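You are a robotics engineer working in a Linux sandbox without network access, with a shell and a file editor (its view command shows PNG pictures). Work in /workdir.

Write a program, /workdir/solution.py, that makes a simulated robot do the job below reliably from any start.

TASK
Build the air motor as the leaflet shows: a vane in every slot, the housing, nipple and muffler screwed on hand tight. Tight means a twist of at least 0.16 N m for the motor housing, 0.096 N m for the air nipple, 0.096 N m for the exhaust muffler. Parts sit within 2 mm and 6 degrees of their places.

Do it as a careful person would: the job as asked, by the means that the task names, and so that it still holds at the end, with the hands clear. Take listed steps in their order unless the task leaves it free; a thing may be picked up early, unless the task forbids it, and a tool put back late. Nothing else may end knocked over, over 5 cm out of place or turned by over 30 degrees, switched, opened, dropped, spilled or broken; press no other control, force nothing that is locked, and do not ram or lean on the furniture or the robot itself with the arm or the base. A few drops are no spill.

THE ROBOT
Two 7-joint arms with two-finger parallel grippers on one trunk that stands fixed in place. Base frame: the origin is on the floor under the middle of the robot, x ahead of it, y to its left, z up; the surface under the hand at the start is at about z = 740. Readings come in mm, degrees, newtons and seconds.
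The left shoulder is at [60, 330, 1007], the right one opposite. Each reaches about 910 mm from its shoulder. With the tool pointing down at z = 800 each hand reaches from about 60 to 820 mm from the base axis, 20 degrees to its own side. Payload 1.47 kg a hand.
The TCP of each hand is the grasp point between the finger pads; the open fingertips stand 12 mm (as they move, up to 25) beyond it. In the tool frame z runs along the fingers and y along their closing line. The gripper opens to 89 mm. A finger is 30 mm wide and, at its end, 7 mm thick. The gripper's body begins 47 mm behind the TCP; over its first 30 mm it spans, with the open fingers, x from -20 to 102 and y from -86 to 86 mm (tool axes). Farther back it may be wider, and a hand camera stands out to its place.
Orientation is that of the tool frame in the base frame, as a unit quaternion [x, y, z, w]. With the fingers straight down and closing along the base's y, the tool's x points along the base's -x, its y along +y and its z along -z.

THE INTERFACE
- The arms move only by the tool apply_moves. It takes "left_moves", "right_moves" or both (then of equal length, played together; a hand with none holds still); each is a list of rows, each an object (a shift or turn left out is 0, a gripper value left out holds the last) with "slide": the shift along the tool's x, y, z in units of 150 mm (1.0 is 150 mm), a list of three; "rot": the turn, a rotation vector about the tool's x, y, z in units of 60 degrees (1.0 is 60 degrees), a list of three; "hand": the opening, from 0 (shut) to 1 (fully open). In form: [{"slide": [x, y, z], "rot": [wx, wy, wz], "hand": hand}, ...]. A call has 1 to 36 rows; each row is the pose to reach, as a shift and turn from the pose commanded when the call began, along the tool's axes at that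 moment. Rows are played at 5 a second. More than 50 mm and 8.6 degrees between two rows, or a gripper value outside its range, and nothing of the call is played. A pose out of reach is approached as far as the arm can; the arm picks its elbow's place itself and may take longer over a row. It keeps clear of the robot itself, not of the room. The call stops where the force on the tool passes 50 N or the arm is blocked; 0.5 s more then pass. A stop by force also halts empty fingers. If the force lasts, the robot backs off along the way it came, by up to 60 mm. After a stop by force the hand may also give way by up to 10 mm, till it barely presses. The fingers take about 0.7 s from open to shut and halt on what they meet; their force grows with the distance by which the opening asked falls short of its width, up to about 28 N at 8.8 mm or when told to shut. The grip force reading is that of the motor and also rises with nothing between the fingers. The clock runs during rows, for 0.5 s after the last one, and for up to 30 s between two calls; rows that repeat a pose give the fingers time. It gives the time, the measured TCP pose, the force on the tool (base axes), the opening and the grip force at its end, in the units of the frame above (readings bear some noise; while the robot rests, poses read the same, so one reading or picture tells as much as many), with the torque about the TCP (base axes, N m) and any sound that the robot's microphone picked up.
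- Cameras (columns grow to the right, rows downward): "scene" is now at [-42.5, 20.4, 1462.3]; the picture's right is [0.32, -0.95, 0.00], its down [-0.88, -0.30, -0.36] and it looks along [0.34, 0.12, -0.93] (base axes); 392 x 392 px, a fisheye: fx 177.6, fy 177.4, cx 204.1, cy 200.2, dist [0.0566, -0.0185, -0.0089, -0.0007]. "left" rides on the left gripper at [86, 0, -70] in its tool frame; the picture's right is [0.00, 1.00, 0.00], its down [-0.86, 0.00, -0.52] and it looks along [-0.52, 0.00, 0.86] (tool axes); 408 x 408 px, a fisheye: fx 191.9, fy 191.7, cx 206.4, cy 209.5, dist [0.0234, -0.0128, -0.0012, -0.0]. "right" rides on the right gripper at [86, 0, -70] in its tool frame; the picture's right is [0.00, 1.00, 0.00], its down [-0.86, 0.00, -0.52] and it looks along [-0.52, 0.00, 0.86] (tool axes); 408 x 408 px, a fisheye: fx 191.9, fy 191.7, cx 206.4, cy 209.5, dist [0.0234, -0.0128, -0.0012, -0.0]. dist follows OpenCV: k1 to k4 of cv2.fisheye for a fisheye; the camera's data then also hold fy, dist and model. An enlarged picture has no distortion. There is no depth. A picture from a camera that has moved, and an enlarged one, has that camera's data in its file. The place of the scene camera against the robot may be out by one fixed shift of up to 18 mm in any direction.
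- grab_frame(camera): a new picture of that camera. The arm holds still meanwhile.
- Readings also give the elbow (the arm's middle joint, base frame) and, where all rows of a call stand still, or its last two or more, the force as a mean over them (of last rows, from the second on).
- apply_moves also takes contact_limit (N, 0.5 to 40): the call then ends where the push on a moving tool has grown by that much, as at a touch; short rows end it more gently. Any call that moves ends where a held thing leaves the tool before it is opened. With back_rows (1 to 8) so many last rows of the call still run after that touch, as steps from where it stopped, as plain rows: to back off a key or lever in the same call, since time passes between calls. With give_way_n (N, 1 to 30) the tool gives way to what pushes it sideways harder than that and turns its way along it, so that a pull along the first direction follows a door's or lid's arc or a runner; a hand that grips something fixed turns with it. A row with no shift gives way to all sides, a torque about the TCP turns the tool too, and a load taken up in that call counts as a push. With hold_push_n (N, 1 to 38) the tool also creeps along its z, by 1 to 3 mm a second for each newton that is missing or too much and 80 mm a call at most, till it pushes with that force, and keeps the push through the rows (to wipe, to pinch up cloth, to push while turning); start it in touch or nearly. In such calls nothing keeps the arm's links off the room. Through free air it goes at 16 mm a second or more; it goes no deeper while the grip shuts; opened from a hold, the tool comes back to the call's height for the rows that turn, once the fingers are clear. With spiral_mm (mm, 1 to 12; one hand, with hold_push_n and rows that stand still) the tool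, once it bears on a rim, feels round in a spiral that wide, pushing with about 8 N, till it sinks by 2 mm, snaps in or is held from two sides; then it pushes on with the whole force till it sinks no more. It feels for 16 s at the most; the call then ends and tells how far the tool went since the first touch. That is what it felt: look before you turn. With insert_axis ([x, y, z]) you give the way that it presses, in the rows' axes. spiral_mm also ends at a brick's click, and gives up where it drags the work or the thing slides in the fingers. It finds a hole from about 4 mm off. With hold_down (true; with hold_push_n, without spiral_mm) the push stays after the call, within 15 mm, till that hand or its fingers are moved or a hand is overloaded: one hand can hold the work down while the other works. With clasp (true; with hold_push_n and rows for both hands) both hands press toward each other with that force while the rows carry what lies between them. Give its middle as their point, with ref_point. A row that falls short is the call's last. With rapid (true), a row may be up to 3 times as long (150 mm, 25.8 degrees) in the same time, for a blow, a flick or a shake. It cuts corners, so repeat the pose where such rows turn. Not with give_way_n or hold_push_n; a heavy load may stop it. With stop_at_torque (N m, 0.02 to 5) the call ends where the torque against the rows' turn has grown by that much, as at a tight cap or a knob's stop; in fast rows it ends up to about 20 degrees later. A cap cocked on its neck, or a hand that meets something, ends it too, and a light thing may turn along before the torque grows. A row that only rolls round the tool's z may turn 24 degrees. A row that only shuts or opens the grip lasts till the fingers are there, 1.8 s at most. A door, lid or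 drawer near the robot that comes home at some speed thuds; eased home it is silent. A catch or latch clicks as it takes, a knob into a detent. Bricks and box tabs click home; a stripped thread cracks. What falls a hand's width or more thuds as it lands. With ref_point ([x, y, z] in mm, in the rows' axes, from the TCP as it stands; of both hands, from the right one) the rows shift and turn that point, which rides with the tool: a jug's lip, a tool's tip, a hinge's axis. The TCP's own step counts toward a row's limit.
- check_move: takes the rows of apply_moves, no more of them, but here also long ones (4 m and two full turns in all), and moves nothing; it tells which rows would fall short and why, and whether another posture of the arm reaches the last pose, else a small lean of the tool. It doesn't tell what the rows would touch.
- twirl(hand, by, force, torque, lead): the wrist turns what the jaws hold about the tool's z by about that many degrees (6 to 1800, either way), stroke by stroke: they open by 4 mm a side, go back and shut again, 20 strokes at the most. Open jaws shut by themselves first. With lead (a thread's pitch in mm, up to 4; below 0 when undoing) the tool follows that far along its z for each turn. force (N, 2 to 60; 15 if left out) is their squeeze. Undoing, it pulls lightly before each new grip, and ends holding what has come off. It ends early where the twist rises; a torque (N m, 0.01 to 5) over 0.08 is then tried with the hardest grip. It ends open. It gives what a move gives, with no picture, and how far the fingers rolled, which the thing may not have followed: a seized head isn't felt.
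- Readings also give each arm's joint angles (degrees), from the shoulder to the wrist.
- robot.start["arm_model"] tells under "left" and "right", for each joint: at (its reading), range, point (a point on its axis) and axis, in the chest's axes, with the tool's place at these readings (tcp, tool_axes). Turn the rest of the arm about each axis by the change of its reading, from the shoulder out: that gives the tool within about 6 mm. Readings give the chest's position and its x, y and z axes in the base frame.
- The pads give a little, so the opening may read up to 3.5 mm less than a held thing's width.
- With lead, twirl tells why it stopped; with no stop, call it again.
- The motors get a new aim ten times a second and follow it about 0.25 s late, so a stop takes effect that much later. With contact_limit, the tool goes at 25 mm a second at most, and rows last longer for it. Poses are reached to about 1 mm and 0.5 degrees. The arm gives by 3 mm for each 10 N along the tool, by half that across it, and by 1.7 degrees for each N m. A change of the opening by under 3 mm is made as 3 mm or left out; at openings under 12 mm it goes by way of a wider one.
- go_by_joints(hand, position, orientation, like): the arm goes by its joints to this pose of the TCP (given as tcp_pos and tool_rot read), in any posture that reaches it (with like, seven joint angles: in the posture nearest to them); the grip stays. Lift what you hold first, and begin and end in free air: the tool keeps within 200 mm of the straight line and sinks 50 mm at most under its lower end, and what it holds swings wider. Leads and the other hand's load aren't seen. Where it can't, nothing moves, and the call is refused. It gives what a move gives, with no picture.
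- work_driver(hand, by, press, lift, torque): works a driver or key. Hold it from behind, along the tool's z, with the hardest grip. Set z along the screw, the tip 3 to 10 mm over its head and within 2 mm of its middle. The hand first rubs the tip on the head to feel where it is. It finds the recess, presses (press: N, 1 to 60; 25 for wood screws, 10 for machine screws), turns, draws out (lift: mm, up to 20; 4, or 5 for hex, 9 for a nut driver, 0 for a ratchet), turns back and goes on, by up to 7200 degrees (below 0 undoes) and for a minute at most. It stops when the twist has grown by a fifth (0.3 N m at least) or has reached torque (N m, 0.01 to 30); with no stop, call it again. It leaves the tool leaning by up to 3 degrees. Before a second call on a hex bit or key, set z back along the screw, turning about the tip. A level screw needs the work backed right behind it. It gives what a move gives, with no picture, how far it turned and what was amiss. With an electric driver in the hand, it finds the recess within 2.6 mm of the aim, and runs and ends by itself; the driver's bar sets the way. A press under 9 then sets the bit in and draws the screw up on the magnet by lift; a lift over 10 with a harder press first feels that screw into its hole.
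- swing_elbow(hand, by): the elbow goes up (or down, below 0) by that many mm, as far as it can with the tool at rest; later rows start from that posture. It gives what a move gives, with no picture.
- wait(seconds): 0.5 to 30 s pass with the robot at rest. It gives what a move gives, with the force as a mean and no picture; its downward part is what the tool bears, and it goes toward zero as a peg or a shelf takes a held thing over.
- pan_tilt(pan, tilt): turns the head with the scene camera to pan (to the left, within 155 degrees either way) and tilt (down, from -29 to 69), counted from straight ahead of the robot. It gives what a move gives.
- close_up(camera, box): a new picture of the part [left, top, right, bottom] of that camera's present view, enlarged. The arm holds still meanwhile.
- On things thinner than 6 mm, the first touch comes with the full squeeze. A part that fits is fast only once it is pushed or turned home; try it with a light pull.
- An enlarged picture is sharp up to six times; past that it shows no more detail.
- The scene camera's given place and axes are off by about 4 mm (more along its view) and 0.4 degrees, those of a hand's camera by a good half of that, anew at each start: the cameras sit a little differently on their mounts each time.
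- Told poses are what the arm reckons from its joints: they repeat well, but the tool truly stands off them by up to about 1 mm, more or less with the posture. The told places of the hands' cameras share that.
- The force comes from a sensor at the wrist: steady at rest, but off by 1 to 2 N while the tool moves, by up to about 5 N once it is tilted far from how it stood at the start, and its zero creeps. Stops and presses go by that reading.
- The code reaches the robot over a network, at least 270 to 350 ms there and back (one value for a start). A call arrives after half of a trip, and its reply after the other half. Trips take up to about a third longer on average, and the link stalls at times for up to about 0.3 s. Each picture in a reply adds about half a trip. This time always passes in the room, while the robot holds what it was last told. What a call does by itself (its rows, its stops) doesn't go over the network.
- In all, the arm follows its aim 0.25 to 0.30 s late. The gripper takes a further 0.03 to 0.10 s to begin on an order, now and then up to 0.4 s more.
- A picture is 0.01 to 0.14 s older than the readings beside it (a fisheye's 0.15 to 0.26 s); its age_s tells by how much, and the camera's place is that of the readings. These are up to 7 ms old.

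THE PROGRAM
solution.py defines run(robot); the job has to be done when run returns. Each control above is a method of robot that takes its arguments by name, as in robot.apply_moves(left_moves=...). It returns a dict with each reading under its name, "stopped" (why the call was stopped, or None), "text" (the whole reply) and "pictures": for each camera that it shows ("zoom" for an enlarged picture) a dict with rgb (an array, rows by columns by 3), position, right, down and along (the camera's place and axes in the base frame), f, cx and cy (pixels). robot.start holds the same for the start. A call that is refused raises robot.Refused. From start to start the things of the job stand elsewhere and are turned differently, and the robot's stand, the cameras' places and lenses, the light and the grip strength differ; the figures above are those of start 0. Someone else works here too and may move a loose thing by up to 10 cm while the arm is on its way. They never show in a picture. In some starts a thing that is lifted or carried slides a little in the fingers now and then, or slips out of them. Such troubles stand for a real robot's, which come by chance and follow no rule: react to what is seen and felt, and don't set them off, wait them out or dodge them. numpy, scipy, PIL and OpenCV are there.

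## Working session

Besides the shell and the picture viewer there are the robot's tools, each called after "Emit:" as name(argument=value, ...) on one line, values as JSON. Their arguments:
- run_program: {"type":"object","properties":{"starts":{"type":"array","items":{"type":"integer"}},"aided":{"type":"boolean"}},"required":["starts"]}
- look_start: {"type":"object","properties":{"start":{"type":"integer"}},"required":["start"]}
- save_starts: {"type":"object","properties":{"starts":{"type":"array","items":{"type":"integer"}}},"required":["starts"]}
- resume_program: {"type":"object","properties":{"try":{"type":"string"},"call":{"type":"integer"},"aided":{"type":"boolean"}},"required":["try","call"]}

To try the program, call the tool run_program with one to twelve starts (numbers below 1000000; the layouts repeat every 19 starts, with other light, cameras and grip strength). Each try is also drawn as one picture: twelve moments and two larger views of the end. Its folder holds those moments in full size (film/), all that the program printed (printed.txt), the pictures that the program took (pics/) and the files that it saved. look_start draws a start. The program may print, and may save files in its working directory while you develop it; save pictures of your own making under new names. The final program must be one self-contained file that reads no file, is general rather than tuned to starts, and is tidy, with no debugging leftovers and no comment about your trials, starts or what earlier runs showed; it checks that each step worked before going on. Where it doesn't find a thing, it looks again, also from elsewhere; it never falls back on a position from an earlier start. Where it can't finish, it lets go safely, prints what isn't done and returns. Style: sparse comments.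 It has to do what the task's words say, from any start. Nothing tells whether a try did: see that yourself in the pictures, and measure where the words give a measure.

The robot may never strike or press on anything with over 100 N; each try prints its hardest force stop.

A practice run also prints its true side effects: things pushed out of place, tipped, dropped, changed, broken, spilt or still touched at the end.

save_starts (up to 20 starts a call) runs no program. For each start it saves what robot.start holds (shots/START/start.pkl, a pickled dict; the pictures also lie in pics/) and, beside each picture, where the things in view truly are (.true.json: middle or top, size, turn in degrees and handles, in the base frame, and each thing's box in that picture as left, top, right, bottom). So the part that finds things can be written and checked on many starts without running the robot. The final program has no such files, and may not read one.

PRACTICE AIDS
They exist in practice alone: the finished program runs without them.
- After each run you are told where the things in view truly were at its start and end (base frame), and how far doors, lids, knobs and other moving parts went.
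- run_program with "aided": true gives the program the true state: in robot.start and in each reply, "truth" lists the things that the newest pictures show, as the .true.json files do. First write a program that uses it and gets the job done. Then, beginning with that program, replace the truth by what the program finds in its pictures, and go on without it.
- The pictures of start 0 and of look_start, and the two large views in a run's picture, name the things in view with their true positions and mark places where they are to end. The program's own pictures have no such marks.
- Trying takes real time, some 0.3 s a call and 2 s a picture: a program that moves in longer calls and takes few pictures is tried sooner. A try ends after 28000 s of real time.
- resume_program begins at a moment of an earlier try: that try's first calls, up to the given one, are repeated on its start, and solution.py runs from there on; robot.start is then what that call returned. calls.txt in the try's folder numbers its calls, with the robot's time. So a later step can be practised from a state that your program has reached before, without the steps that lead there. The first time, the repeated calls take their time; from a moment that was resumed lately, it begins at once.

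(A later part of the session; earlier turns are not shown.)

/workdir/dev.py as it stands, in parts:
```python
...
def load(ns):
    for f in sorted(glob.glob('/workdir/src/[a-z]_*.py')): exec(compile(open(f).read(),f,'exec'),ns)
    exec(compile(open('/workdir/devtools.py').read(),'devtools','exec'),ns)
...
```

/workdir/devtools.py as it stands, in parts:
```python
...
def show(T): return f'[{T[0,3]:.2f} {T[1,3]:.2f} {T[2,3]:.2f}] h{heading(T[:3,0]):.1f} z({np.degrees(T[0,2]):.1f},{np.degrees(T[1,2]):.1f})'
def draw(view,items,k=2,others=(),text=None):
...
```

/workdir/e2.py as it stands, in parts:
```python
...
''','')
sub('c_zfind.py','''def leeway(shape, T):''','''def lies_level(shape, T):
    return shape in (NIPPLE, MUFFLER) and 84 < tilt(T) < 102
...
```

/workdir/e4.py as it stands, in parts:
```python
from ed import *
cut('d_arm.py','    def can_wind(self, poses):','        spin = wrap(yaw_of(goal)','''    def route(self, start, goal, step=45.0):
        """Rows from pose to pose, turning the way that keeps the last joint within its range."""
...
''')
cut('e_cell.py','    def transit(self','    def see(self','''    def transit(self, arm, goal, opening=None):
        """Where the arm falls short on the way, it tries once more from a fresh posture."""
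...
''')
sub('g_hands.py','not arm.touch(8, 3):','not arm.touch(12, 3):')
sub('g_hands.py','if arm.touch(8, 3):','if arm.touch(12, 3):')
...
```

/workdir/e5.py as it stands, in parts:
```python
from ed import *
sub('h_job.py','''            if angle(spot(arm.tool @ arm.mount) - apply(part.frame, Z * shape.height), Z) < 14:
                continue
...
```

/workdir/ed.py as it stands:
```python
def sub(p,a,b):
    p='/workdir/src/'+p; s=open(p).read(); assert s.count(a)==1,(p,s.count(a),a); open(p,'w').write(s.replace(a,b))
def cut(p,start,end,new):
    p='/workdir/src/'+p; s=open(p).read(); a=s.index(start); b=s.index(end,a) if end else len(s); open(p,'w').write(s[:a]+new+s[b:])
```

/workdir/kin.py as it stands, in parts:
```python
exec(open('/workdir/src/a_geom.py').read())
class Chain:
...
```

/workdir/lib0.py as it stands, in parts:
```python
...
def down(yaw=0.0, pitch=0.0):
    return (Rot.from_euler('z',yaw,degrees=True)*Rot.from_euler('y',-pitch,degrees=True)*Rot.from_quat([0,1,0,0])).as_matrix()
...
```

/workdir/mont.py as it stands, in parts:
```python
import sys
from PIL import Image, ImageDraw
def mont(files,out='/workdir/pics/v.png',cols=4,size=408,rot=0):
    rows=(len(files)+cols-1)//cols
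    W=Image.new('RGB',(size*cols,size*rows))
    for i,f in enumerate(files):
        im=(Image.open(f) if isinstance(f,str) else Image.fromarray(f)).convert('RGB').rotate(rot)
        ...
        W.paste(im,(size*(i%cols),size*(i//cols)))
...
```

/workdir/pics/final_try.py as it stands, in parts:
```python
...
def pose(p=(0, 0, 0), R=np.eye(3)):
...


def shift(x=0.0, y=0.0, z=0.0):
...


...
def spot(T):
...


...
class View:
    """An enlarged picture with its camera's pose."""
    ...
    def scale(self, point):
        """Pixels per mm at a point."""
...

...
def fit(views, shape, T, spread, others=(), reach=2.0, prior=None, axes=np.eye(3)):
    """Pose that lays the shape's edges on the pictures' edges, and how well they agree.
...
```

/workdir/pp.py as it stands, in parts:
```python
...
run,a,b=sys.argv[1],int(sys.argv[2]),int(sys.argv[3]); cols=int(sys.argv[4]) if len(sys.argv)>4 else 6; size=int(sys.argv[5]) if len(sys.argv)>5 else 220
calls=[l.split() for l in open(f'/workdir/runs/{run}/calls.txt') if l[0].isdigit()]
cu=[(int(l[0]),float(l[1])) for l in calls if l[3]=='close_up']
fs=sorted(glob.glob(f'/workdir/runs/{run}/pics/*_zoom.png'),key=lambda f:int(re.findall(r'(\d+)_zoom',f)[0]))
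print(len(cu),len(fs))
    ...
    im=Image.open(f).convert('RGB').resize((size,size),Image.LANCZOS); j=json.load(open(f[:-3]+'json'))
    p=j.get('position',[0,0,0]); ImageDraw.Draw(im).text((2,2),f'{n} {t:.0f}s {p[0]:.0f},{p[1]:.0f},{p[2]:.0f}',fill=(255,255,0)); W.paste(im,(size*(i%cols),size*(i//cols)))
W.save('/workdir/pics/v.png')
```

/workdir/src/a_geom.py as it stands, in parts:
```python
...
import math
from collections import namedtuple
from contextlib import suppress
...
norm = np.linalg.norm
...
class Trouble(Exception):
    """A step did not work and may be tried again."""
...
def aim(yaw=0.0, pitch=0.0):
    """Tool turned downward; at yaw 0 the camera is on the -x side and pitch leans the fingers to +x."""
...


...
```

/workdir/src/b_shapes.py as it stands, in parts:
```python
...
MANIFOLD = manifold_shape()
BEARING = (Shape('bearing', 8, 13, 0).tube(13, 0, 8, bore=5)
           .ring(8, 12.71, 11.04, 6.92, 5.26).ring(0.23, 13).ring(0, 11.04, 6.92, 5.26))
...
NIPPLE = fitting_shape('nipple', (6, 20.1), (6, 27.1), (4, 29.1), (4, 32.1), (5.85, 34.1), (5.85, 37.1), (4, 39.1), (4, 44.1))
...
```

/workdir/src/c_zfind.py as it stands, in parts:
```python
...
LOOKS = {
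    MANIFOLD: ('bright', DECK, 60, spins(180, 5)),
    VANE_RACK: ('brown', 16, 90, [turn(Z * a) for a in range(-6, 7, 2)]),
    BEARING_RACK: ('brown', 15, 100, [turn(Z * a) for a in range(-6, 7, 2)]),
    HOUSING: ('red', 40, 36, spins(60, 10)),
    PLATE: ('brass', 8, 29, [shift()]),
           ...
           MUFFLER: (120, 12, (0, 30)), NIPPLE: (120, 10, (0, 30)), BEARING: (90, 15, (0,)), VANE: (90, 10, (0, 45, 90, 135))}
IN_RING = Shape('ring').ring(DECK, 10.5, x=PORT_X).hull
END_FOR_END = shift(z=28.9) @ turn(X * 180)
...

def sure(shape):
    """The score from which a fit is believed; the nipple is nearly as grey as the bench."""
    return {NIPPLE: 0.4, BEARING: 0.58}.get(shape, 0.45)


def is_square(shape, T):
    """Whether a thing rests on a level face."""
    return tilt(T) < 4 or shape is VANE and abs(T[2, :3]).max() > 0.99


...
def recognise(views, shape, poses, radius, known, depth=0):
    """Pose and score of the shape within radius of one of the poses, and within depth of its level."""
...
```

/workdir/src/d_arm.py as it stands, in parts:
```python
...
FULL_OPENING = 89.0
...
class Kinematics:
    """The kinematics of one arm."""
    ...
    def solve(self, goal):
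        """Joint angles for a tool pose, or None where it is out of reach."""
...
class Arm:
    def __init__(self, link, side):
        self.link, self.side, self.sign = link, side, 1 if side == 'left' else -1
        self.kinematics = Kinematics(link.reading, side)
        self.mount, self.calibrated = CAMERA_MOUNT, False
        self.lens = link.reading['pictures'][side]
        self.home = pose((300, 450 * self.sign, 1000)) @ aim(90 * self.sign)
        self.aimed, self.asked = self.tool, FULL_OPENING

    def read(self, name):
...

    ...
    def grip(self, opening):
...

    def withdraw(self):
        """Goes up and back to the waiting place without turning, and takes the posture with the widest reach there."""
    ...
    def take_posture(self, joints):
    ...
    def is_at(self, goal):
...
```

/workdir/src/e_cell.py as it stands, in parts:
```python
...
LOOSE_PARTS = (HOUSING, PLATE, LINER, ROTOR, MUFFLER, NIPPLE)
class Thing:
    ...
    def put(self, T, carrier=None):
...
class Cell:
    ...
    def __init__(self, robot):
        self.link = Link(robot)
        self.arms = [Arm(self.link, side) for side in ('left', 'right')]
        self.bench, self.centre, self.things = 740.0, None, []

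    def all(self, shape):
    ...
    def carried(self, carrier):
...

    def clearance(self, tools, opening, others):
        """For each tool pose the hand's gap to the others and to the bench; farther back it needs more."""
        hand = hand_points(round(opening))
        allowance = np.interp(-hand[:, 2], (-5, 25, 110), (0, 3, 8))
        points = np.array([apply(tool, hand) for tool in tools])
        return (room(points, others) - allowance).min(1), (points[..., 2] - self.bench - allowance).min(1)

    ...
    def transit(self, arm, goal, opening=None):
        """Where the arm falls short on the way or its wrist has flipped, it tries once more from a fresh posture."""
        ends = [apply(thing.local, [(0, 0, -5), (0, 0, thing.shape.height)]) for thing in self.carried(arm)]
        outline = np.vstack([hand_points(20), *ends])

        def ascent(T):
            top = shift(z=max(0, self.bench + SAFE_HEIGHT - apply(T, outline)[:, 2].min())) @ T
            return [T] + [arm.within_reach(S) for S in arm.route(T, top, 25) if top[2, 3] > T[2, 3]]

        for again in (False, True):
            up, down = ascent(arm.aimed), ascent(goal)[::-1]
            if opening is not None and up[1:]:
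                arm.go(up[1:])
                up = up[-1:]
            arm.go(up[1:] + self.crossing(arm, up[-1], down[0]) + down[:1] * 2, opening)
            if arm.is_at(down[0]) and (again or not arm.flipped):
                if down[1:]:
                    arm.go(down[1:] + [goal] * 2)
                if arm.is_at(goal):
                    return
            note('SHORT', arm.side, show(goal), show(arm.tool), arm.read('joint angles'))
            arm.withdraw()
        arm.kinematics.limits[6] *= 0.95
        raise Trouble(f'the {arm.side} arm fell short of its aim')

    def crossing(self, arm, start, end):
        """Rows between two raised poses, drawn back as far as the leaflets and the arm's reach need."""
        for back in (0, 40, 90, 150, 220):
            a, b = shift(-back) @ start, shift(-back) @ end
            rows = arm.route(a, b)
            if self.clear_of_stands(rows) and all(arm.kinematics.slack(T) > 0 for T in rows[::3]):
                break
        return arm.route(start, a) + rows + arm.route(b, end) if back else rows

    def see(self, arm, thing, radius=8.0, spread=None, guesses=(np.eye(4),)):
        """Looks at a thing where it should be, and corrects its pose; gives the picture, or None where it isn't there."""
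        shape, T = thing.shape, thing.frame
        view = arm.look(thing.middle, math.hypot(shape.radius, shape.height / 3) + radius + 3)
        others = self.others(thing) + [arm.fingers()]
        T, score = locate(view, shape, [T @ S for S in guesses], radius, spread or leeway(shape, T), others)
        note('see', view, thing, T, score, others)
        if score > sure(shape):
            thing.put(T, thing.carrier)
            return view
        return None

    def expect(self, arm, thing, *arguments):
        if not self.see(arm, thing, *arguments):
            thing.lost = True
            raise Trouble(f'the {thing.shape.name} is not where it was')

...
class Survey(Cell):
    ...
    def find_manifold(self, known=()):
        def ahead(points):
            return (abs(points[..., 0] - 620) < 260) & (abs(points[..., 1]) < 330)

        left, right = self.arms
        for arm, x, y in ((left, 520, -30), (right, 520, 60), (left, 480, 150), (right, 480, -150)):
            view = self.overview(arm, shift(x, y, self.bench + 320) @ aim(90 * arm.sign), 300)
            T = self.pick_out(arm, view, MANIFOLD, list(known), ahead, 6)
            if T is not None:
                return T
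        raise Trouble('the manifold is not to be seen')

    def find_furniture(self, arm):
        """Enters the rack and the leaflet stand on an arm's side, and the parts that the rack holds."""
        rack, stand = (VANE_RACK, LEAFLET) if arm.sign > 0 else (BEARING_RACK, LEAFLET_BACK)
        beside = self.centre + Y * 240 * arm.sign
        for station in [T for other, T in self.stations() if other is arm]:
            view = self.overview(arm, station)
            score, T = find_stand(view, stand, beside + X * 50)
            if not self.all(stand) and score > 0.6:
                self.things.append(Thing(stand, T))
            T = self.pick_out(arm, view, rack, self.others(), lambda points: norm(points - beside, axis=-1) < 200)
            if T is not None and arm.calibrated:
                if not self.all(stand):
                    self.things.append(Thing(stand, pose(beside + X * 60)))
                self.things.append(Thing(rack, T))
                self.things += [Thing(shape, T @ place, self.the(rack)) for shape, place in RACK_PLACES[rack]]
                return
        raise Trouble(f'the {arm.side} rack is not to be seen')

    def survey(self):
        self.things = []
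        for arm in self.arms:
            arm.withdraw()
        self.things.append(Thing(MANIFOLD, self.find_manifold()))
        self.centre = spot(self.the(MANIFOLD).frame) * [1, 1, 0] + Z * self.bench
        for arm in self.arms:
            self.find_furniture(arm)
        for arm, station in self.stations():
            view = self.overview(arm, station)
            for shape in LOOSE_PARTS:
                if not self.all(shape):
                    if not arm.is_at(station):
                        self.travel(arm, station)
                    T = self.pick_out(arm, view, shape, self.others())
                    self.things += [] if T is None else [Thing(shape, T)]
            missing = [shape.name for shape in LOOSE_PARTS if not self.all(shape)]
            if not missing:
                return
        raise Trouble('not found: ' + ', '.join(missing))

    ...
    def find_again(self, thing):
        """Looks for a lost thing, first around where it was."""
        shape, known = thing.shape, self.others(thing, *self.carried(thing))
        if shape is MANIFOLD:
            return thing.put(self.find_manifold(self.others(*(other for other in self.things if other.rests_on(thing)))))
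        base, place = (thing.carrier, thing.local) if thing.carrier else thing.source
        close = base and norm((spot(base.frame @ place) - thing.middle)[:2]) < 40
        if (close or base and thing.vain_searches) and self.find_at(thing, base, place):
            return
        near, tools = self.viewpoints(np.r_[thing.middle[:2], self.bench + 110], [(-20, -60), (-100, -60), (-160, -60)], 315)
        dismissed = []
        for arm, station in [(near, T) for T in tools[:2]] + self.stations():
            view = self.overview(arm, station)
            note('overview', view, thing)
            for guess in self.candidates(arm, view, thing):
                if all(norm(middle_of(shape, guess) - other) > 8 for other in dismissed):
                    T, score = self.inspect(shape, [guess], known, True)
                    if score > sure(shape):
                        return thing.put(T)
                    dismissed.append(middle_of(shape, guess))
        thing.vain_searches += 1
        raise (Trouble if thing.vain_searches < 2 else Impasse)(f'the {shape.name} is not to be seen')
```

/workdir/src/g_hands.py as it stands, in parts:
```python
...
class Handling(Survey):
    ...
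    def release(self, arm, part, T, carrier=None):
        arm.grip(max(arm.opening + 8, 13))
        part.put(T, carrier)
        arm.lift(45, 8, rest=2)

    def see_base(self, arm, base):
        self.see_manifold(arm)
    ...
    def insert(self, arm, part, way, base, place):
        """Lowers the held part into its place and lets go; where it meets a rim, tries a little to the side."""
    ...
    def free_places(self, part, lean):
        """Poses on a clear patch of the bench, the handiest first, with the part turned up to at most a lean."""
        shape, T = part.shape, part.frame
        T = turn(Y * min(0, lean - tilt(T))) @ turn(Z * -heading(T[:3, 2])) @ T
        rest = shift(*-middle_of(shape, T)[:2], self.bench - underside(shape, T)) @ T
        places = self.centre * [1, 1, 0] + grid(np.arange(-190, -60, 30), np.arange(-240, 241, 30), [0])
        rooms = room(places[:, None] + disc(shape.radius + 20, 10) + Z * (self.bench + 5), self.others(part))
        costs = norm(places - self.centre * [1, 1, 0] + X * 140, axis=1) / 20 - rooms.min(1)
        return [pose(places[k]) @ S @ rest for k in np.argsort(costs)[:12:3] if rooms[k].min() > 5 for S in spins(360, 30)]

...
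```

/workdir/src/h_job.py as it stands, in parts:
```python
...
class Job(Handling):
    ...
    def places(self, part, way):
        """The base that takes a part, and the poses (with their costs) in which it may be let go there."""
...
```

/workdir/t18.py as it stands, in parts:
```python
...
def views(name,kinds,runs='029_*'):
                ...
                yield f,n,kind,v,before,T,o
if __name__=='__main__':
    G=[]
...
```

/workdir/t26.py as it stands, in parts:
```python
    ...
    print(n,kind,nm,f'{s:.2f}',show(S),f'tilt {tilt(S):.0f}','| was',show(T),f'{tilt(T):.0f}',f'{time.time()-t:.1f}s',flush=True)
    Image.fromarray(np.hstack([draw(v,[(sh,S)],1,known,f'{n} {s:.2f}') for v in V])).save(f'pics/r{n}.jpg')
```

View /workdir/pics/v.png

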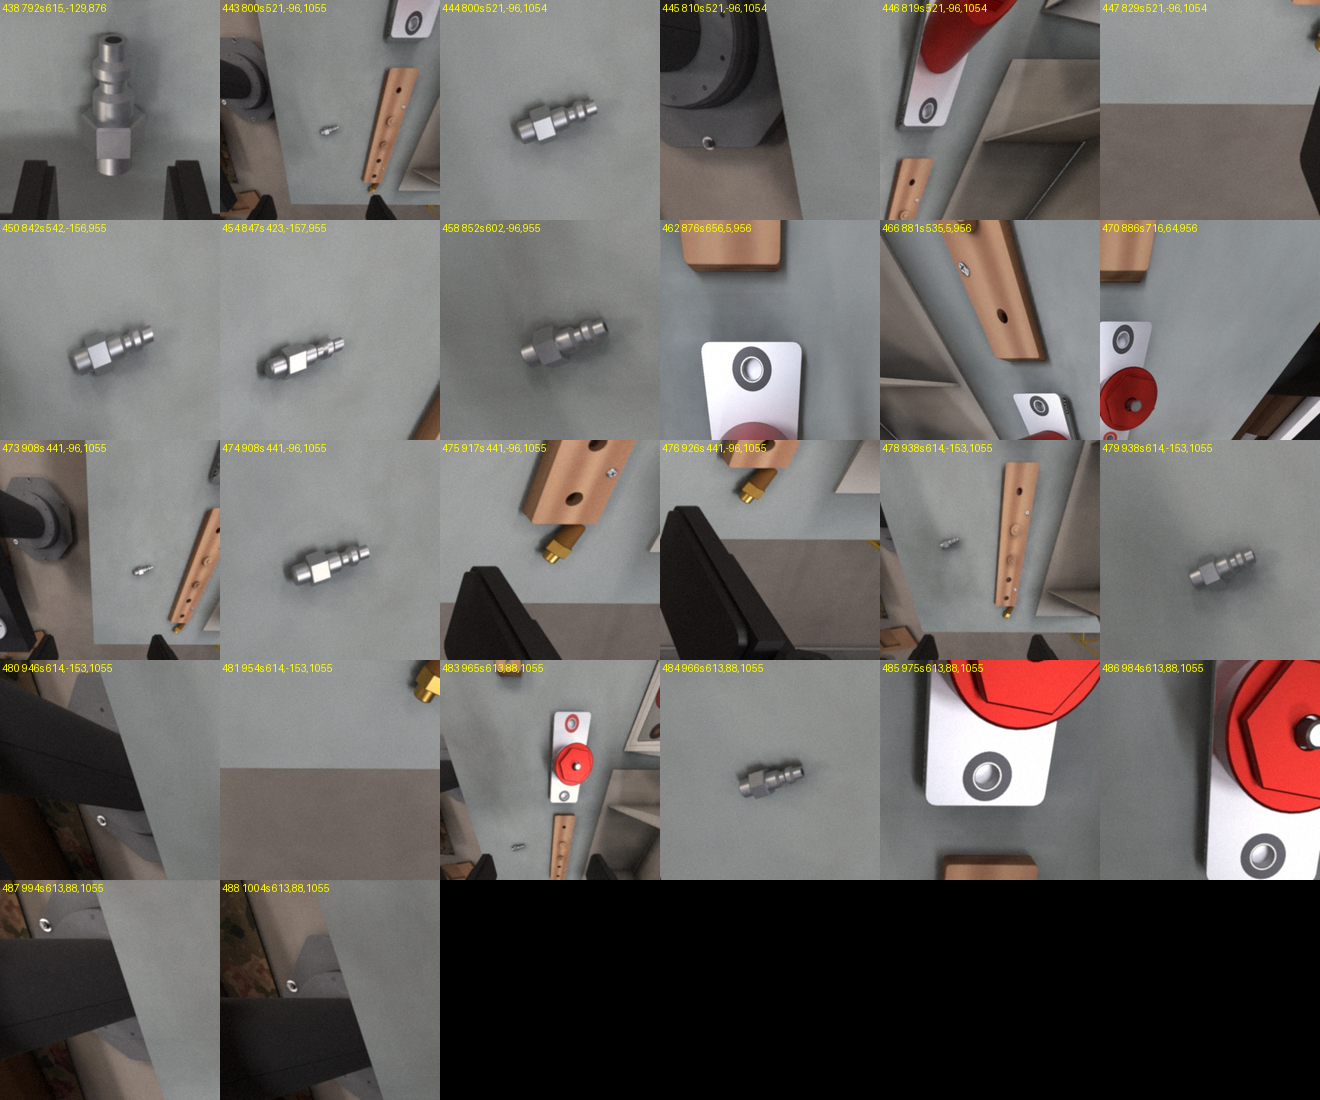

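```bash
cd /workdir && sed -n '145,197p' src/b_shapes.py; cat devtools.py | head -60; cat > t33.py <<'E'
from t18 import *
import json,re
def final_views(run):
    calls=[l.split() for l in open(f'/workdir/runs/{run}/calls.txt') if l[0].isdigit()]
    cu=[int(l[0]) for l in calls if l[3]=='close_up']
    fs=sorted(glob.glob(f'/workdir/runs/{run}/pics/*_zoom.png'),key=lambda f:int(re.findall(r'(\d+)_zoom',f)[0]))
    def get(n):
        f=fs[cu.index(n)]; j=json.load(open(f[:-3]+'json')); j['rgb']=np.array(Image.open(f).convert('RGB'))
        return View(j,pose(j['position'],np.array([j['right'],j['down'],j['along']]).T))
    return get
if __name__=='__main__':
    get=final_views('050_start94'); ims=[]
    for n in (438,444,450,454,458,474,479,484):
        v=get(n); P=[shift(541,-157,740)@T for T in LOOKS[NIPPLE][3]]
        T,s=recognise([v],NIPPLE,P,12,[],6)
        print(n,f'{s:.2f}',show(T),f'grain {v.grain:.2f} scale {v.scale(spot(T)):.1f}')
        ims.append(draw(v,[(NIPPLE,T)],2,[],f'{n} {s:.2f}'))
    from mont import mont; mont(ims,cols=4,size=440)
E
python3 t33.py
```

```text
         .ring(5.71, 29.07).ring(6, 5.9).ring(14.3, 16.21, 14.18).ring(6, 2.68, x=PIN_X).ring(0.35, 29.05, 5.9))
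HOUSING = (Shape('housing', 69.3, 32.4, 60).tube(32.35, 0, 56.8).hexagon(44.45, 56.8, 69.3, (69.3,))
           .ring(69.3, 6.49).ring(56.8, 32.39).ring(1, 32.35).ring(0, 29.6))
NIPPLE = fitting_shape('nipple', (6, 20.1), (6, 27.1), (4, 29.1), (4, 32.1), (5.85, 34.1), (5.85, 37.1), (4, 39.1), (4, 44.1))
MUFFLER = fitting_shape('muffler', (7.75, 20.1), (6.2, 39.8), (4.5, 42.1))
VANE_RACK = rack_shape(115, 19.7, 16.5)
BEARING_RACK = rack_shape(135.3, 28.1, 15)
RACK_PLACES = {VANE_RACK: [(VANE, shift(y=y, z=3.9)) for y in range(-90, 91, 36)],
               BEARING_RACK: [(BEARING, shift(y=y, z=24)) for y in (42.5, -13.5)]}
LEAFLET = stand_shape(0, 0.24)
LEAFLET_BACK = stand_shape(16, 0.3)


def tip(opening):
    """How far the fingertips stand beyond the TCP."""
    return math.sqrt(55 ** 2 - (opening / 2 - 9.03) ** 2) - 29.84


def open_fingers_shape():
    s = Shape('fingers')
    for k in (-1, 1):
        s.line((-13.5, 44.06 * k, -16), (-13.5, 44.06 * k, 6)).line((-9, 44.06 * k, 10), (9, 44.06 * k, 10))
        s.line((17.5, 50.44 * k, -6), (17.5, 50.44 * k, 5)).line((9.5, 57.3 * k, -17), (9.5, 57.3 * k, -5))
        s.line((16.2, 46.2 * k, 9.35), (16.2, 49.9 * k, 9.35), 0.4)
    return s


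OPEN_FINGERS = open_fingers_shape()


@lru_cache(maxsize=None)
def fingers_shape(opening):
    s, h, end = Shape('fingers', 0, 110), opening / 2, tip(opening)
    s.solids.append(lambda a, b, c: largest(np.hypot(np.maximum(abs(a) - 14, 0), np.maximum(c - end + 3, 0)) - 3,
                                            h - abs(b), abs(b) - h - 6))
    s.solids.append(lambda a, b, c: largest(abs(a) - 9.5, h + 5 - abs(b), abs(b) - h - 13, c - end + 8))
    return s


@lru_cache(maxsize=None)
def hand_points(opening):
    """The surface of fingers, links, gripper body, camera and wrist in the tool frame."""
    h, end, span = opening / 2, tip(opening), np.linspace
    corner = [(k * (13.9 + 2.6 * math.cos(a)), end - 2.6 + 2.6 * math.sin(a)) for k in (-1, 1) for a in span(0, np.pi / 2, 5)]
    plate = np.r_[corner, grid(span(-9, 9, 7), [end]), grid(span(-16.5, 16.5, 11), end - span(5, 38, 11))]
    side = np.vstack([np.insert(plate, 1, y, 1) for y in (h, h + 6)]
                     + [grid(span(-9.5, 9.5, 5), [h + 13], end - span(8, 40, 9)),
                        grid(span(-18, 18, 4), span(h, h + 20, 4), [end - 40]),
                        grid(span(-18, 18, 4), span(8, 57 + 0.33 * opening, 9), [-24, -38])])
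    a = span(0, 2 * np.pi, 24, endpoint=False)
    wrist = [np.c_[48 * np.cos(a), 48 * np.sin(a), z + 0 * a] for z in span(-110, -290, 8)]
    return np.vstack([side, side * [1, -1, 1], grid(span(-21, 21, 5), span(-55, 55, 11), [-47, -75, -100]),
                      grid(span(30, 103, 7), span(-25, 25, 5), [-47, -75, -100]), *wrist])
import pickle
from PIL import Image
np.set_printoptions(precision=2,suppress=True,linewidth=200)
def show(T): return f'[{T[0,3]:.2f} {T[1,3]:.2f} {T[2,3]:.2f}] h{heading(T[:3,0]):.1f} z({np.degrees(T[0,2]):.1f},{np.degrees(T[1,2]):.1f})'
def draw(view,items,k=2,others=(),text=None):
    im=cv2.resize(view.rgb,None,fx=k,fy=k,interpolation=cv2.INTER_CUBIC)
    for i,(shape,T) in enumerate(items):
        rows=view.edges(shape,T,[o for j,o in enumerate(items) if j!=i]+list(others))
        if not len(rows): continue
        P,uv,n=view.trace(rows,T); off,ok=view.nearest_edges(uv,n,2)
        for p,o,e in zip(uv,ok,off):
            cv2.circle(im,tuple(((p+.5)*k*16-8).astype(int).tolist()),14,(0,255,0) if o and abs(e)<1 else (255,0,255),-1,cv2.LINE_AA,4)
    if text: cv2.putText(im,text,(4,12*k),0,.4*k,(255,255,0),1,cv2.LINE_AA)
    return im
def dump(view): return (dict(rgb=view.rgb,f=view.f,cx=view.centre[0],cy=view.centre[1]),view.camera,[f.astype(np.float32) for f in view.fingers])
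def tune(build,p,groups,free,reaches=(3,2,1,.6,.4)):
    """groups: list of [views,T,spread,others]; fits params and the poses jointly"""
    from scipy.optimize import least_squares
    p=dict(p)
    for reach in reaches:
        M=[]; s=build(p)
        for gi,g in enumerate(groups):
            for v in g[0]:
                eye=apply(inv(g[1]),spot(v.camera)); allr=s.outline(eye); vis=v.edges(s,g[1],g[3])
                keep={r.tobytes() for r in vis}; idx=np.array([i for i,r in enumerate(allr) if r.tobytes() in keep],int)
                if len(idx)<5: continue
                P,uv,n=v.trace(allr[idx],g[1]); w=max(2,reach*v.scale(spot(g[1]))); off,ok=v.nearest_edges(uv,n,w)
                base=allr[idx][ok][:,:3]; dP=[]
                for k in free:
                    for h in(1e-4,-1e-4):
                        o=build({**p,k:p[k]+h}).outline(eye)
                        if len(o)==len(allr): break
                    dP.append((o[idx][ok][:,:3]-base)/h)
                M.append((gi,v,base,np.array(dP).reshape(len(free),-1,3),(uv+n*off[:,None])[ok],n[ok],w/3))
        def poses(x): return [pose(spot(g[1])+d[:3],(turn(d[3:])@g[1])[:3,:3]) for g,d in zip(groups,x[len(free):].reshape(-1,6))]
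        def res(x):
            T=poses(x); o=[]
            for gi,v,base,dP,e,n,w in M:
                r=((v.project(apply(T[gi],base+np.tensordot(x[:len(free)],dP,1)))-e)*n).sum(1)
                o.append(np.sign(r)*w*np.sqrt(np.log1p((r/w)**2)))
            return np.concatenate(o+[x[:len(free)]/3]+[3*d/np.array(g[2]) for g,d in zip(groups,x[len(free):].reshape(-1,6))])
        x=least_squares(res,np.zeros(len(free)+6*len(groups)),max_nfev=10).x
        for k,d in zip(free,x): p[k]+=d
        for g,T in zip(groups,poses(x)): g[1]=T
    print({k:round(float(v),2) for k,v in p.items()})
    return p
def note(*a,**k): pass
438 0.35 [521.72 -164.17 748.95] h109.8 z(53.9,19.4) grain 1.40 scale 5.8
444 0.55 [521.36 -163.30 749.21] h109.7 z(53.9,19.4) grain 1.29 scale 3.3
450 0.38 [521.82 -163.12 748.95] h107.4 z(54.7,17.1) grain 1.30 scale 3.3
454 0.53 [522.60 -164.16 747.18] h109.7 z(53.9,19.3) grain 1.30 scale 2.8
458 0.37 [521.64 -163.25 748.31] h109.7 z(53.9,19.3) grain 1.31 scale 3.7
474 0.53 [521.26 -163.70 748.27] h109.9 z(53.9,19.5) grain 1.29 scale 3.0
479 0.31 [522.77 -167.18 751.56] h109.9 z(52.1,23.1) grain 1.28 scale 2.8
484 0.53 [520.13 -163.08 748.57] h109.5 z(54.0,19.1) grain 1.28 scale 2.7
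```

View /workdir/pics/v.png

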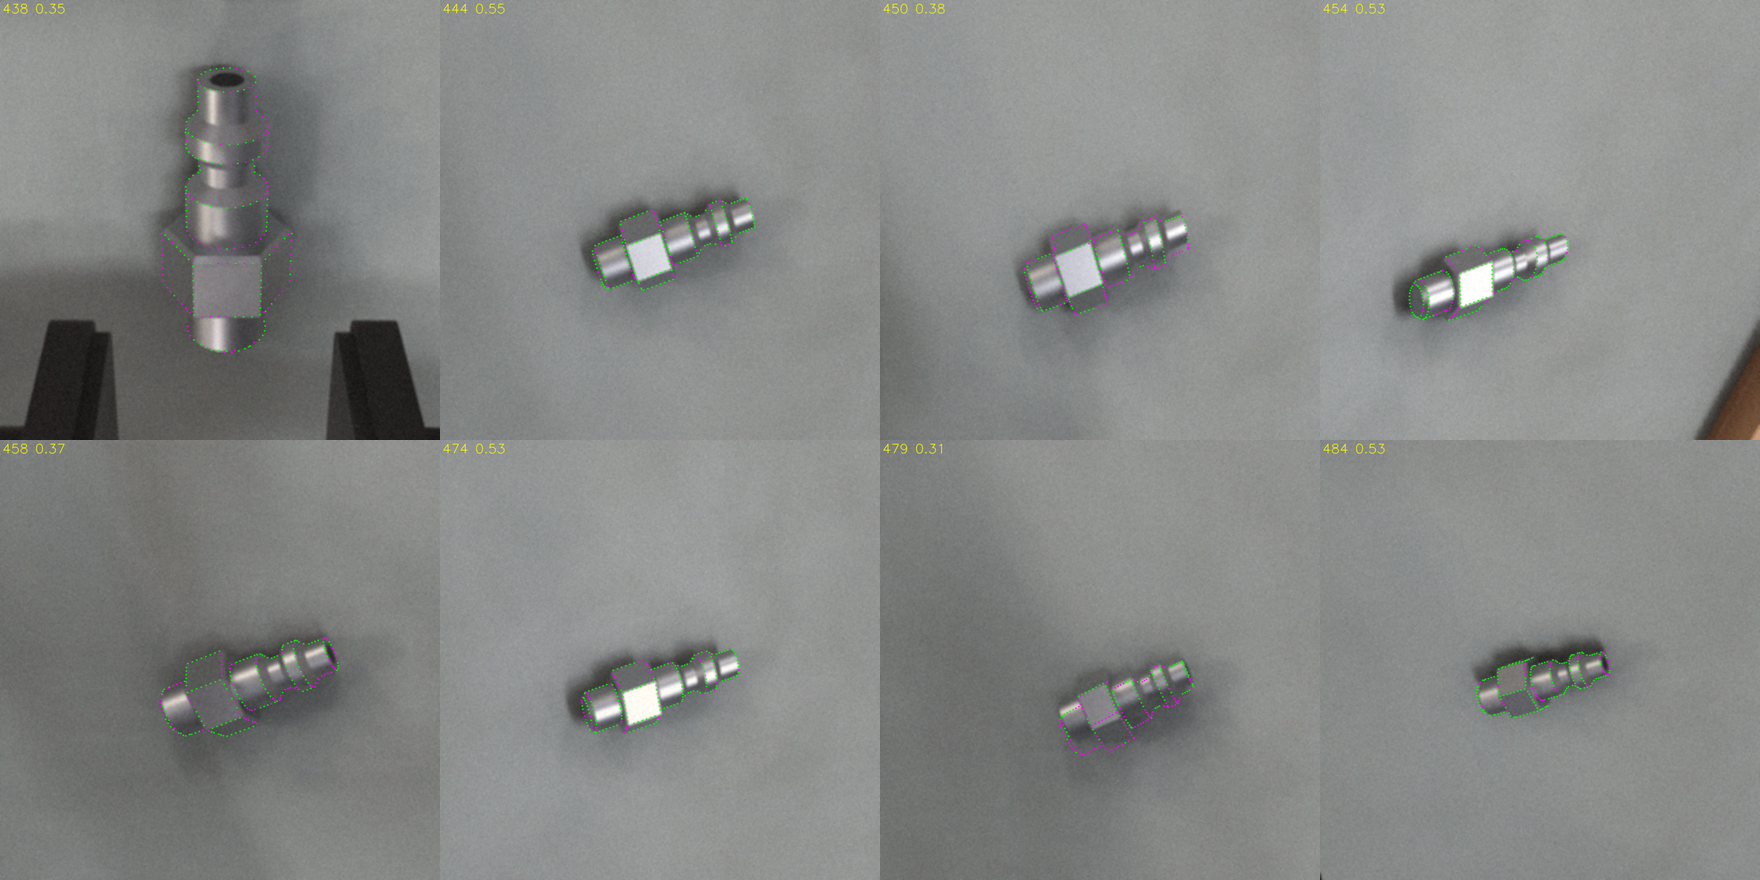

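```bash
cd /workdir && cat > t34.py <<'E'
from t33 import *
from mont import mont
get=final_views('050_start94'); V=[get(n) for n in (438,450,458,479)]
L=[(f,n,kind,v,T) for f,n,kind,v,b,T,o in views('nipple',('see',),'04[35]_*') if T[2,3]<752]
print(len(L))
V+=[x[3] for x in L[::2]][:8]
ims=[]
for v in V:
    lg=np.log(cv2.GaussianBlur(v.rgb.astype(np.float32),(0,0),1.6)+6); h=(lg[...,0]+lg[...,2])/2-lg[...,1]; h-=np.median(h)
    ims+=[v.rgb,np.clip(128+h*1500,0,255).astype(np.uint8)]
mont(ims,cols=6,size=230)
E
python3 t34.py
```

```text
31
```

View /workdir/pics/v.png

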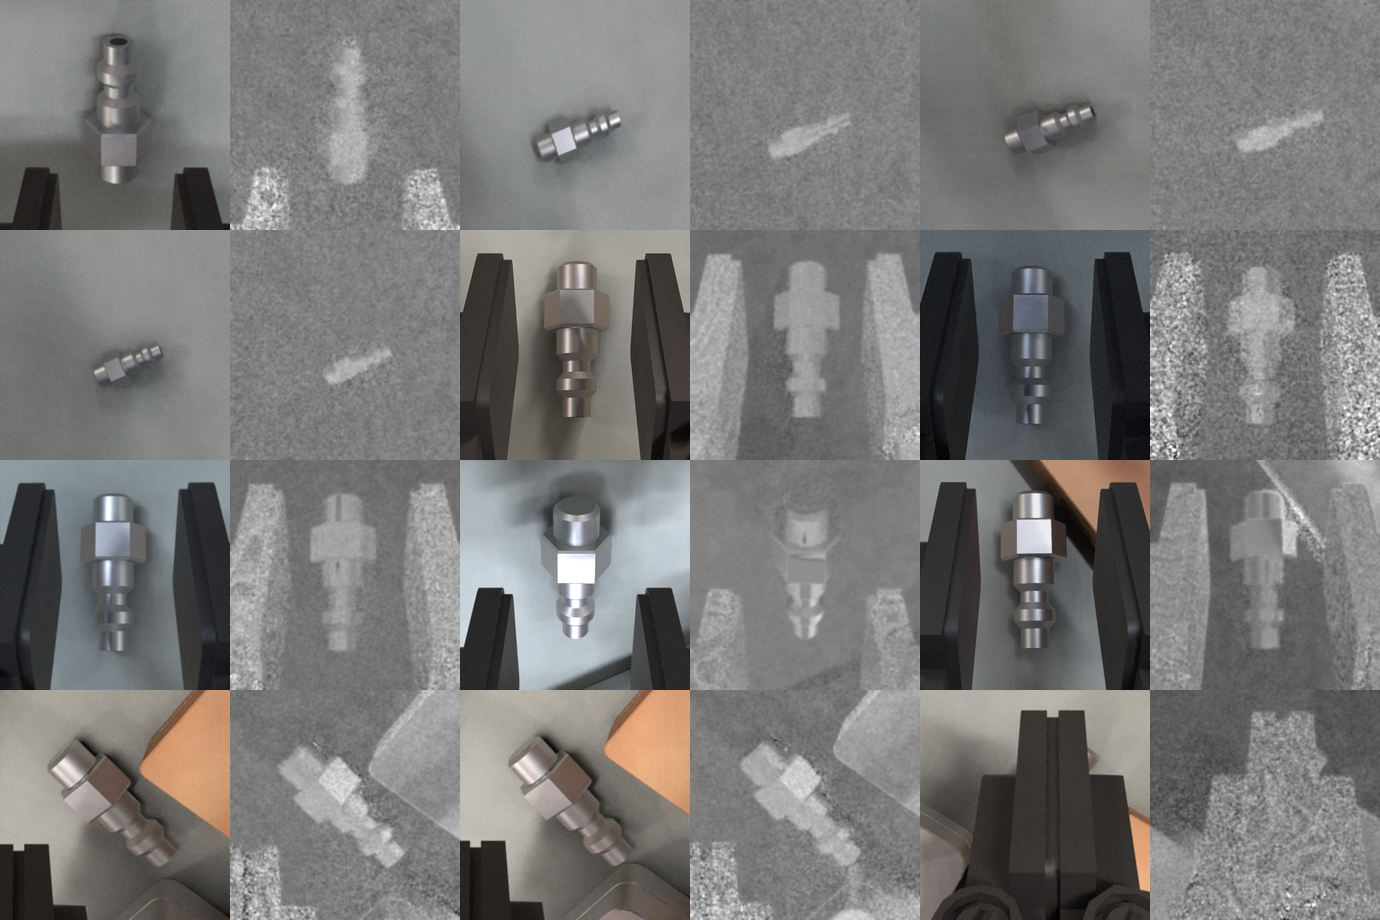

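```bash
cd /workdir && for k in see held inspect confirm; do echo "$k: $(grep -h "\] $k nipple" runs/03[5-9]_*/log.txt runs/04*/log.txt | awk '{print $5}' | sort -n | tr '\n' ' ' | sed 's/0\././g' | cut -c1-1100)"; done; for p in muffler bearing vane rotor liner "end plate" housing manifold; do echo "$p see: $(grep -h "\] see $p" runs/03[5-9]_*/log.txt runs/04*/log.txt | sed "s/.*see $p //" | awk '{print $1}' | sort -n | head -22 | tr '\n' ' ' | sed 's/0\././g')";  echo "$p inspect: $(grep -h "\] inspect $p" runs/03[5-9]_*/log.txt runs/04[0-4]*/log.txt runs/045_start[89]*/log.txt | sed "s/.*inspect $p //" | awk '{print $1}' | sort -n | head -40 | tr '\n' ' ' | sed 's/0\././g')"; done
```

```text
see: .00 .00 .00 .46 .52 .53 .56 .56 .57 .58 .59 .59 .62 .62 .62 .63 .63 .64 .64 .65 .66 .67 .67 .67 .67 .68 .69 .70 .70 .70 .70 .71 .71 .72 .72 .72 .72 .73 .74 .74 .74 .74 .74 .75 .76 .76 .76 .76 .76 .76 .77 .77 .77 .77 .77 .78 .78 .78 .79 .79 .79 .80 .80 .80 .80 .81 .81 .81 .81 .81 .82 .82 .82 .82 .83 .83 .83 .83 .84 .84 .87 
held: .45 .52 .53 .53 .54 .54 .55 .55 .55 .55 .56 .56 .57 .59 .59 .60 .60 .60 .60 .61 .61 .61 .61 .61 .62 .62 .62 .62 .62 .62 .63 .63 .63 .63 .64 .64 .64 .65 .65 .66 .66 .66 .67 .67 .68 .69 .69 .72 .74 .76 
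inspect: .42 .43 .45 .47 .48 .49 .50 .50 .50 .50 .50 .52 .53 .54 .54 .55 .56 .56 .57 .57 .59 .59 .59 .62 
confirm: .09 .10 .10 .10 .10 .10 .11 .11 .12 .12 .12 .13 .14 .14 .14 .16 .16 .17 .17 .17 .17 .18 .19 .19 .19 .20 .20 .20 .20 .21 .21 .21 .21 .21 .22 .22 .22 .22 .22 .22 .22 .22 .22 .23 .23 .23 .24 .24 .24 .24 .25 .26 .26 .26 .29 .29 .29 .31 .34 .34 .37 .37 .39 .39 .40 .45 .46 .47 .48 .48 .49 .50 .50 .50 .51 .52 .54 .54 .55 .55 .55 .57 .57 .57 .57 .58 .60 .60 .60 .60 .61 .61 .61 .61 .62 .63 .63 .63 .64 .64 .64 .64 .65 .66 .66 .66 .66 .66 .66 .66 .66 .67 .67 
muffler see: .45 .49 .51 .51 .52 .52 .53 .55 .55 .56 .56 .57 .58 .58 .58 .59 .59 .59 .60 .61 .61 .62 
muffler inspect: .59 .65 .68 .69 .71 .72 
bearing see: .01 .66 .73 .74 .75 .75 .75 .75 .76 .77 .78 .78 .78 .78 .79 .79 .80 .80 .80 .81 .81 .81 
bearing inspect: .40 .71 .85 .86 .86 .88 .88 .89 .91 .91 .91 .94 .95 
vane see: .00 .00 .00 .00 .00 .00 .00 .00 .00 .00 .00 .00 .00 .00 .48 .54 .62 .64 .68 .69 .69 .69 
vane inspect: .00 .00 .00 .00 .00 .00 .00 .00 .11 .29 .67 .72 .74 .75 .75 .76 .77 .77 .77 .79 .80 .80 .81 .81 .81 .82 .84 .84 .86 .86 .87 .87 .88 .88 .89 .90 .90 .90 .91 .92 
rotor see: .02 .04 .63 .66 .67 .68 .71 .72 .72 .72 .72 .73 .73 .74 .75 .75 .75 .75 .75 .76 .76 .76 
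rotor inspect: .56 .70 .85 
liner see: .05 .05 .08 .09 .62 .62 .65 .66 .67 .69 .71 .72 .72 .73 .74 .76 .76 .76 .76 .76 .77 .77 
liner inspect: .36 .43 .75 .82 .82 .83 .86 .87 
end plate see: .70 .72 .76 .76 .77 .78 .79 .80 .81 .81 .82 .82 .82 .82 .83 .83 .84 .84 .85 .85 .86 .86 
end plate inspect: .90 .90 .92 .94 
housing see: .66 .69 .69 .70 .71 .72 .73 .73 .73 .74 .75 .75 .76 .76 .76 .76 .76 .76 .77 .77 .77 .77 
housing inspect: .85 
manifold see: .00 .66 .72 .73 .73 .73 .74 .74 .74 .75 .75 .75 .76 .76 .77 .77 .77 .78 .78 .78 .78 .79 
manifold inspect: 
```

```bash
cd /workdir && cp -r src old/src_j && python3 - <<'E'
from ed import *
import re
sub('a_geom.py','from collections import namedtuple','from collections import Counter, namedtuple')
cut('c_zfind.py','def sure(shape):','def is_square','')
sub('c_zfind.py','IN_RING = ','''# The score from which a fit is believed; the nipple is nearly as grey as the bench.
SURE, SURE_OF = 0.45, {NIPPLE: 0.36, BEARING: 0.58}
IN_RING = ''')
p='/workdir/src/e_cell.py'; s=open(p).read(); s=s.replace('sure(shape)','self.sure(shape)'); open(p,'w').write(s)
sub('e_cell.py','''        self.bench, self.centre, self.things = 740.0, None, []
''','''        self.bench, self.centre, self.things, self.misses = 740.0, None, [], Counter()
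''')
sub('e_cell.py','''    def clearance(self, tools''','''    def sure(self, shape):
        """The score that a fit needs; a little less once a shape has been searched for in vain."""
        return SURE_OF.get(shape, SURE) - 0.05 * min(2, self.misses[shape])

    def unseen(self, *shapes, kind=Trouble):
        self.misses.update(shapes)
        return kind('not to be seen: ' + ', '.join(shape.name for shape in shapes))

    def clearance(self, tools''')
sub('e_cell.py',"raise Trouble('the manifold is not to be seen')","raise self.unseen(MANIFOLD)")
sub('e_cell.py',"raise Trouble(f'the {arm.side} rack is not to be seen')","raise self.unseen(rack)")
sub('e_cell.py','''            missing = [shape.name for shape in LOOSE_PARTS if not self.all(shape)]
            if not missing:
                return
        raise Trouble('not found: ' + ', '.join(missing))''','''            missing = [shape for shape in LOOSE_PARTS if not self.all(shape)]
            if not missing:
                return
        raise self.unseen(*missing)''')
sub('e_cell.py',"raise (Trouble if thing.vain_searches < 2 else Impasse)(f'the {shape.name} is not to be seen')","raise self.unseen(shape, kind=Trouble if thing.vain_searches < 3 else Impasse)")
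sub('e_cell.py',"def see(self, arm, thing, radius=8.0, spread=None, guesses=(np.eye(4),)):","def see(self, arm, thing, radius=8.0, spread=None, guesses=(np.eye(4),), lenience=0.0):")
sub('e_cell.py','''        if score > self.sure(shape):
            thing.put(T, thing.carrier)''','''        if score > self.sure(shape) - lenience:
            thing.put(T, thing.carrier)''')
sub('e_cell.py','''    def expect(self, arm, thing, *arguments):
        if not self.see(arm, thing, *arguments):''','''    def expect(self, arm, thing, *arguments):
        """Sees a thing that can hardly be elsewhere, and so makes do with a poorer fit."""
        if not self.see(arm, thing, *arguments, lenience=0.1):''')
sub('e_cell.py',"            if arm.is_at(down[0]) and (again or not arm.flipped):","            if arm.is_at(down[0]) and (again or self.carried(arm) or not arm.flipped):")
sub('e_cell.py','''            arm.withdraw()
        arm.kinematics.limits[6] *= 0.95
        raise Trouble(f'the {arm.side} arm fell short of its aim')
''','''            self.refresh(arm)
        arm.kinematics.limits[6] *= 0.95
        raise Trouble(f'the {arm.side} arm fell short of its aim')

    def refresh(self, arm):
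        """Takes a fresh posture. That leads off the bench, so a held part is first given up to be put down."""
        for part in self.carried(arm):
            if not arm.cramped:
                arm.cramped = part.lost = True
                raise Trouble(f'the {arm.side} arm is cramped')
        arm.withdraw()
        arm.take_posture(arm.kinematics.solve(arm.ready))
        arm.cramped = False
''')
sub('e_cell.py','''        for back in (0, 40, 90, 150, 220):
            a, b = shift(-back) @ start, shift(-back) @ end
''','''        front = self.centre[0] - 200 if self.carried(arm) else -math.inf
        for back in (0, 40, 90, 150, 220):
            a, b = (shift(-np.clip(T[0, 3] - front, 0, back)) @ T for T in (start, end))
''')
sub('e_cell.py','"""Rows between two raised poses, drawn back as far as the leaflets and the arm\'s reach need."""','"""Rows between two raised poses, drawn back as the leaflets and the reach need; a held part stays over the bench."""')
sub('d_arm.py','''        self.aimed, self.asked = self.tool, FULL_OPENING
''','''        self.ready = pose((540, 360 * self.sign, 1040)) @ aim(90 * self.sign)
        self.aimed, self.asked, self.cramped = self.tool, FULL_OPENING, False
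''')
sub('g_hands.py','''        costs = norm(places - self.centre * [1, 1, 0] + X * 140, axis=1) / 20 - rooms.min(1)
''','''        aside = sum(200 * arm.sign for arm in self.arms if arm.cramped)
        costs = norm(places[:, :2] - self.centre[:2] - (-140, aside), axis=1) / 20 - rooms.min(1)
''')
sub('h_job.py','''                arm.grip(max(arm.opening + 8, 13))

    def persist''','''                arm.grip(max(arm.opening + 8, 13))
            if arm.cramped:
                self.refresh(arm)

    def persist''')
E
grep -n "sure(" src/*.py | cut -c1-170; python3 lint.py | grep -v "undefined note\|undefined show"; python3 - <<'E'
import sys; sys.path.insert(0,'/workdir')
from t18 import *
st=pickle.load(open('/workdir/runs/045_start84/state304.pkl','rb'))
for side,sg in (('left',1),('right',-1)):
    K=Kinematics(st['start'],side)
    for p in ((300,450,1000),(540,360,1040),(560,400,1040),(520,520,1040),(500,600,1040)): print(side,p,K.solve(pose(np.multiply(p,(1,sg,1)))@aim(90*sg)))
E
grep -h "=====" runs/04[0-5]_*/log.txt | sed 's/.*\] =====[^[]*//' | python3 -c "
import sys,re,collections
c=collections.Counter()
for l in sys.stdin:
    for side,m in zip('LR',re.findall(r'\[([^\]]*)\]',l)):
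        j=[float(x) for x in m.split()]; c[side,'A' if j[1]>0 else 'B',int(round(j[0]/45))*45]+=1
for k in sorted(c): print(k,c[k])"
```

```text
src/e_cell.py:52:    def sure(self, shape):
src/e_cell.py:132:        if score > self.sure(shape) - lenience:
src/e_cell.py:171:        if score > self.sure(shape) - 0.1:
src/e_cell.py:173:        return flat or score > self.sure(shape) - 0.1
src/e_cell.py:244:                if self.sure(shape) - 0.05 < score < self.sure(shape) + 0.12:
src/e_cell.py:246:                    if score <= self.sure(shape):
src/e_cell.py:248:            if score > self.sure(shape):
src/e_cell.py:321:        found = [(T, score) for T, score in found if score > self.sure(shape) - 0.08 and self.on_bench(middle_of(shape, T))]
src/e_cell.py:331:        if score > self.sure(shape):
src/e_cell.py:352:                    if score > self.sure(shape):
undefined DEV in build
unused globals ['Job']
unused methods ['build']
unknown attrs []
long lines [] lines 1956
left (300, 450, 1000) [ -26.62  -42.4    -0.01  147.11   -0.01   75.29 -116.61]
left (540, 360, 1040) [ -3.61   0.25  -0.01 104.63   0.    75.13 -93.6 ]
left (560, 400, 1040) [ -8.     4.94  -0.01  99.05   0.    76.   -97.99]
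left (520, 520, 1040) [ -22.48    3.53   -0.01  100.76    0.     75.71 -112.47]
left (500, 600, 1040) [ -31.58    7.22   -0.01   96.23    0.     76.54 -121.57]
right (300, 450, 1000) [ -26.53  -42.36    0.01  147.07    0.02   75.29 -116.55]
right (540, 360, 1040) [ -3.55   0.3    0.01 104.55   0.01  75.15 -93.56]
right (560, 400, 1040) [ -7.94   4.99   0.01  98.97   0.    76.03 -97.96]
right (520, 520, 1040) [ -22.42    3.57    0.01  100.7     0.     75.73 -112.43]
right (500, 600, 1040) [ -31.51    7.25    0.01   96.18    0.     76.57 -121.52]
('L', 'A', -135) 43
('L', 'A', -45) 14
('L', 'A', 0) 122
('L', 'A', 45) 23
('L', 'A', 90) 5
('L', 'A', 135) 5
('L', 'B', -135) 14
('L', 'B', -90) 32
('L', 'B', -45) 65
('L', 'B', 0) 19
('L', 'B', 45) 18
('L', 'B', 90) 4
('L', 'B', 135) 4
('L', 'B', 180) 4
('R', 'A', -135) 72
('R', 'A', -90) 1
('R', 'A', -45) 7
('R', 'A', 0) 66
('R', 'A', 45) 26
('R', 'B', -135) 12
('R', 'B', -90) 11
('R', 'B', -45) 31
('R', 'B', 0) 111
('R', 'B', 45) 18
('R', 'B', 90) 14
('R', 'B', 180) 3
```

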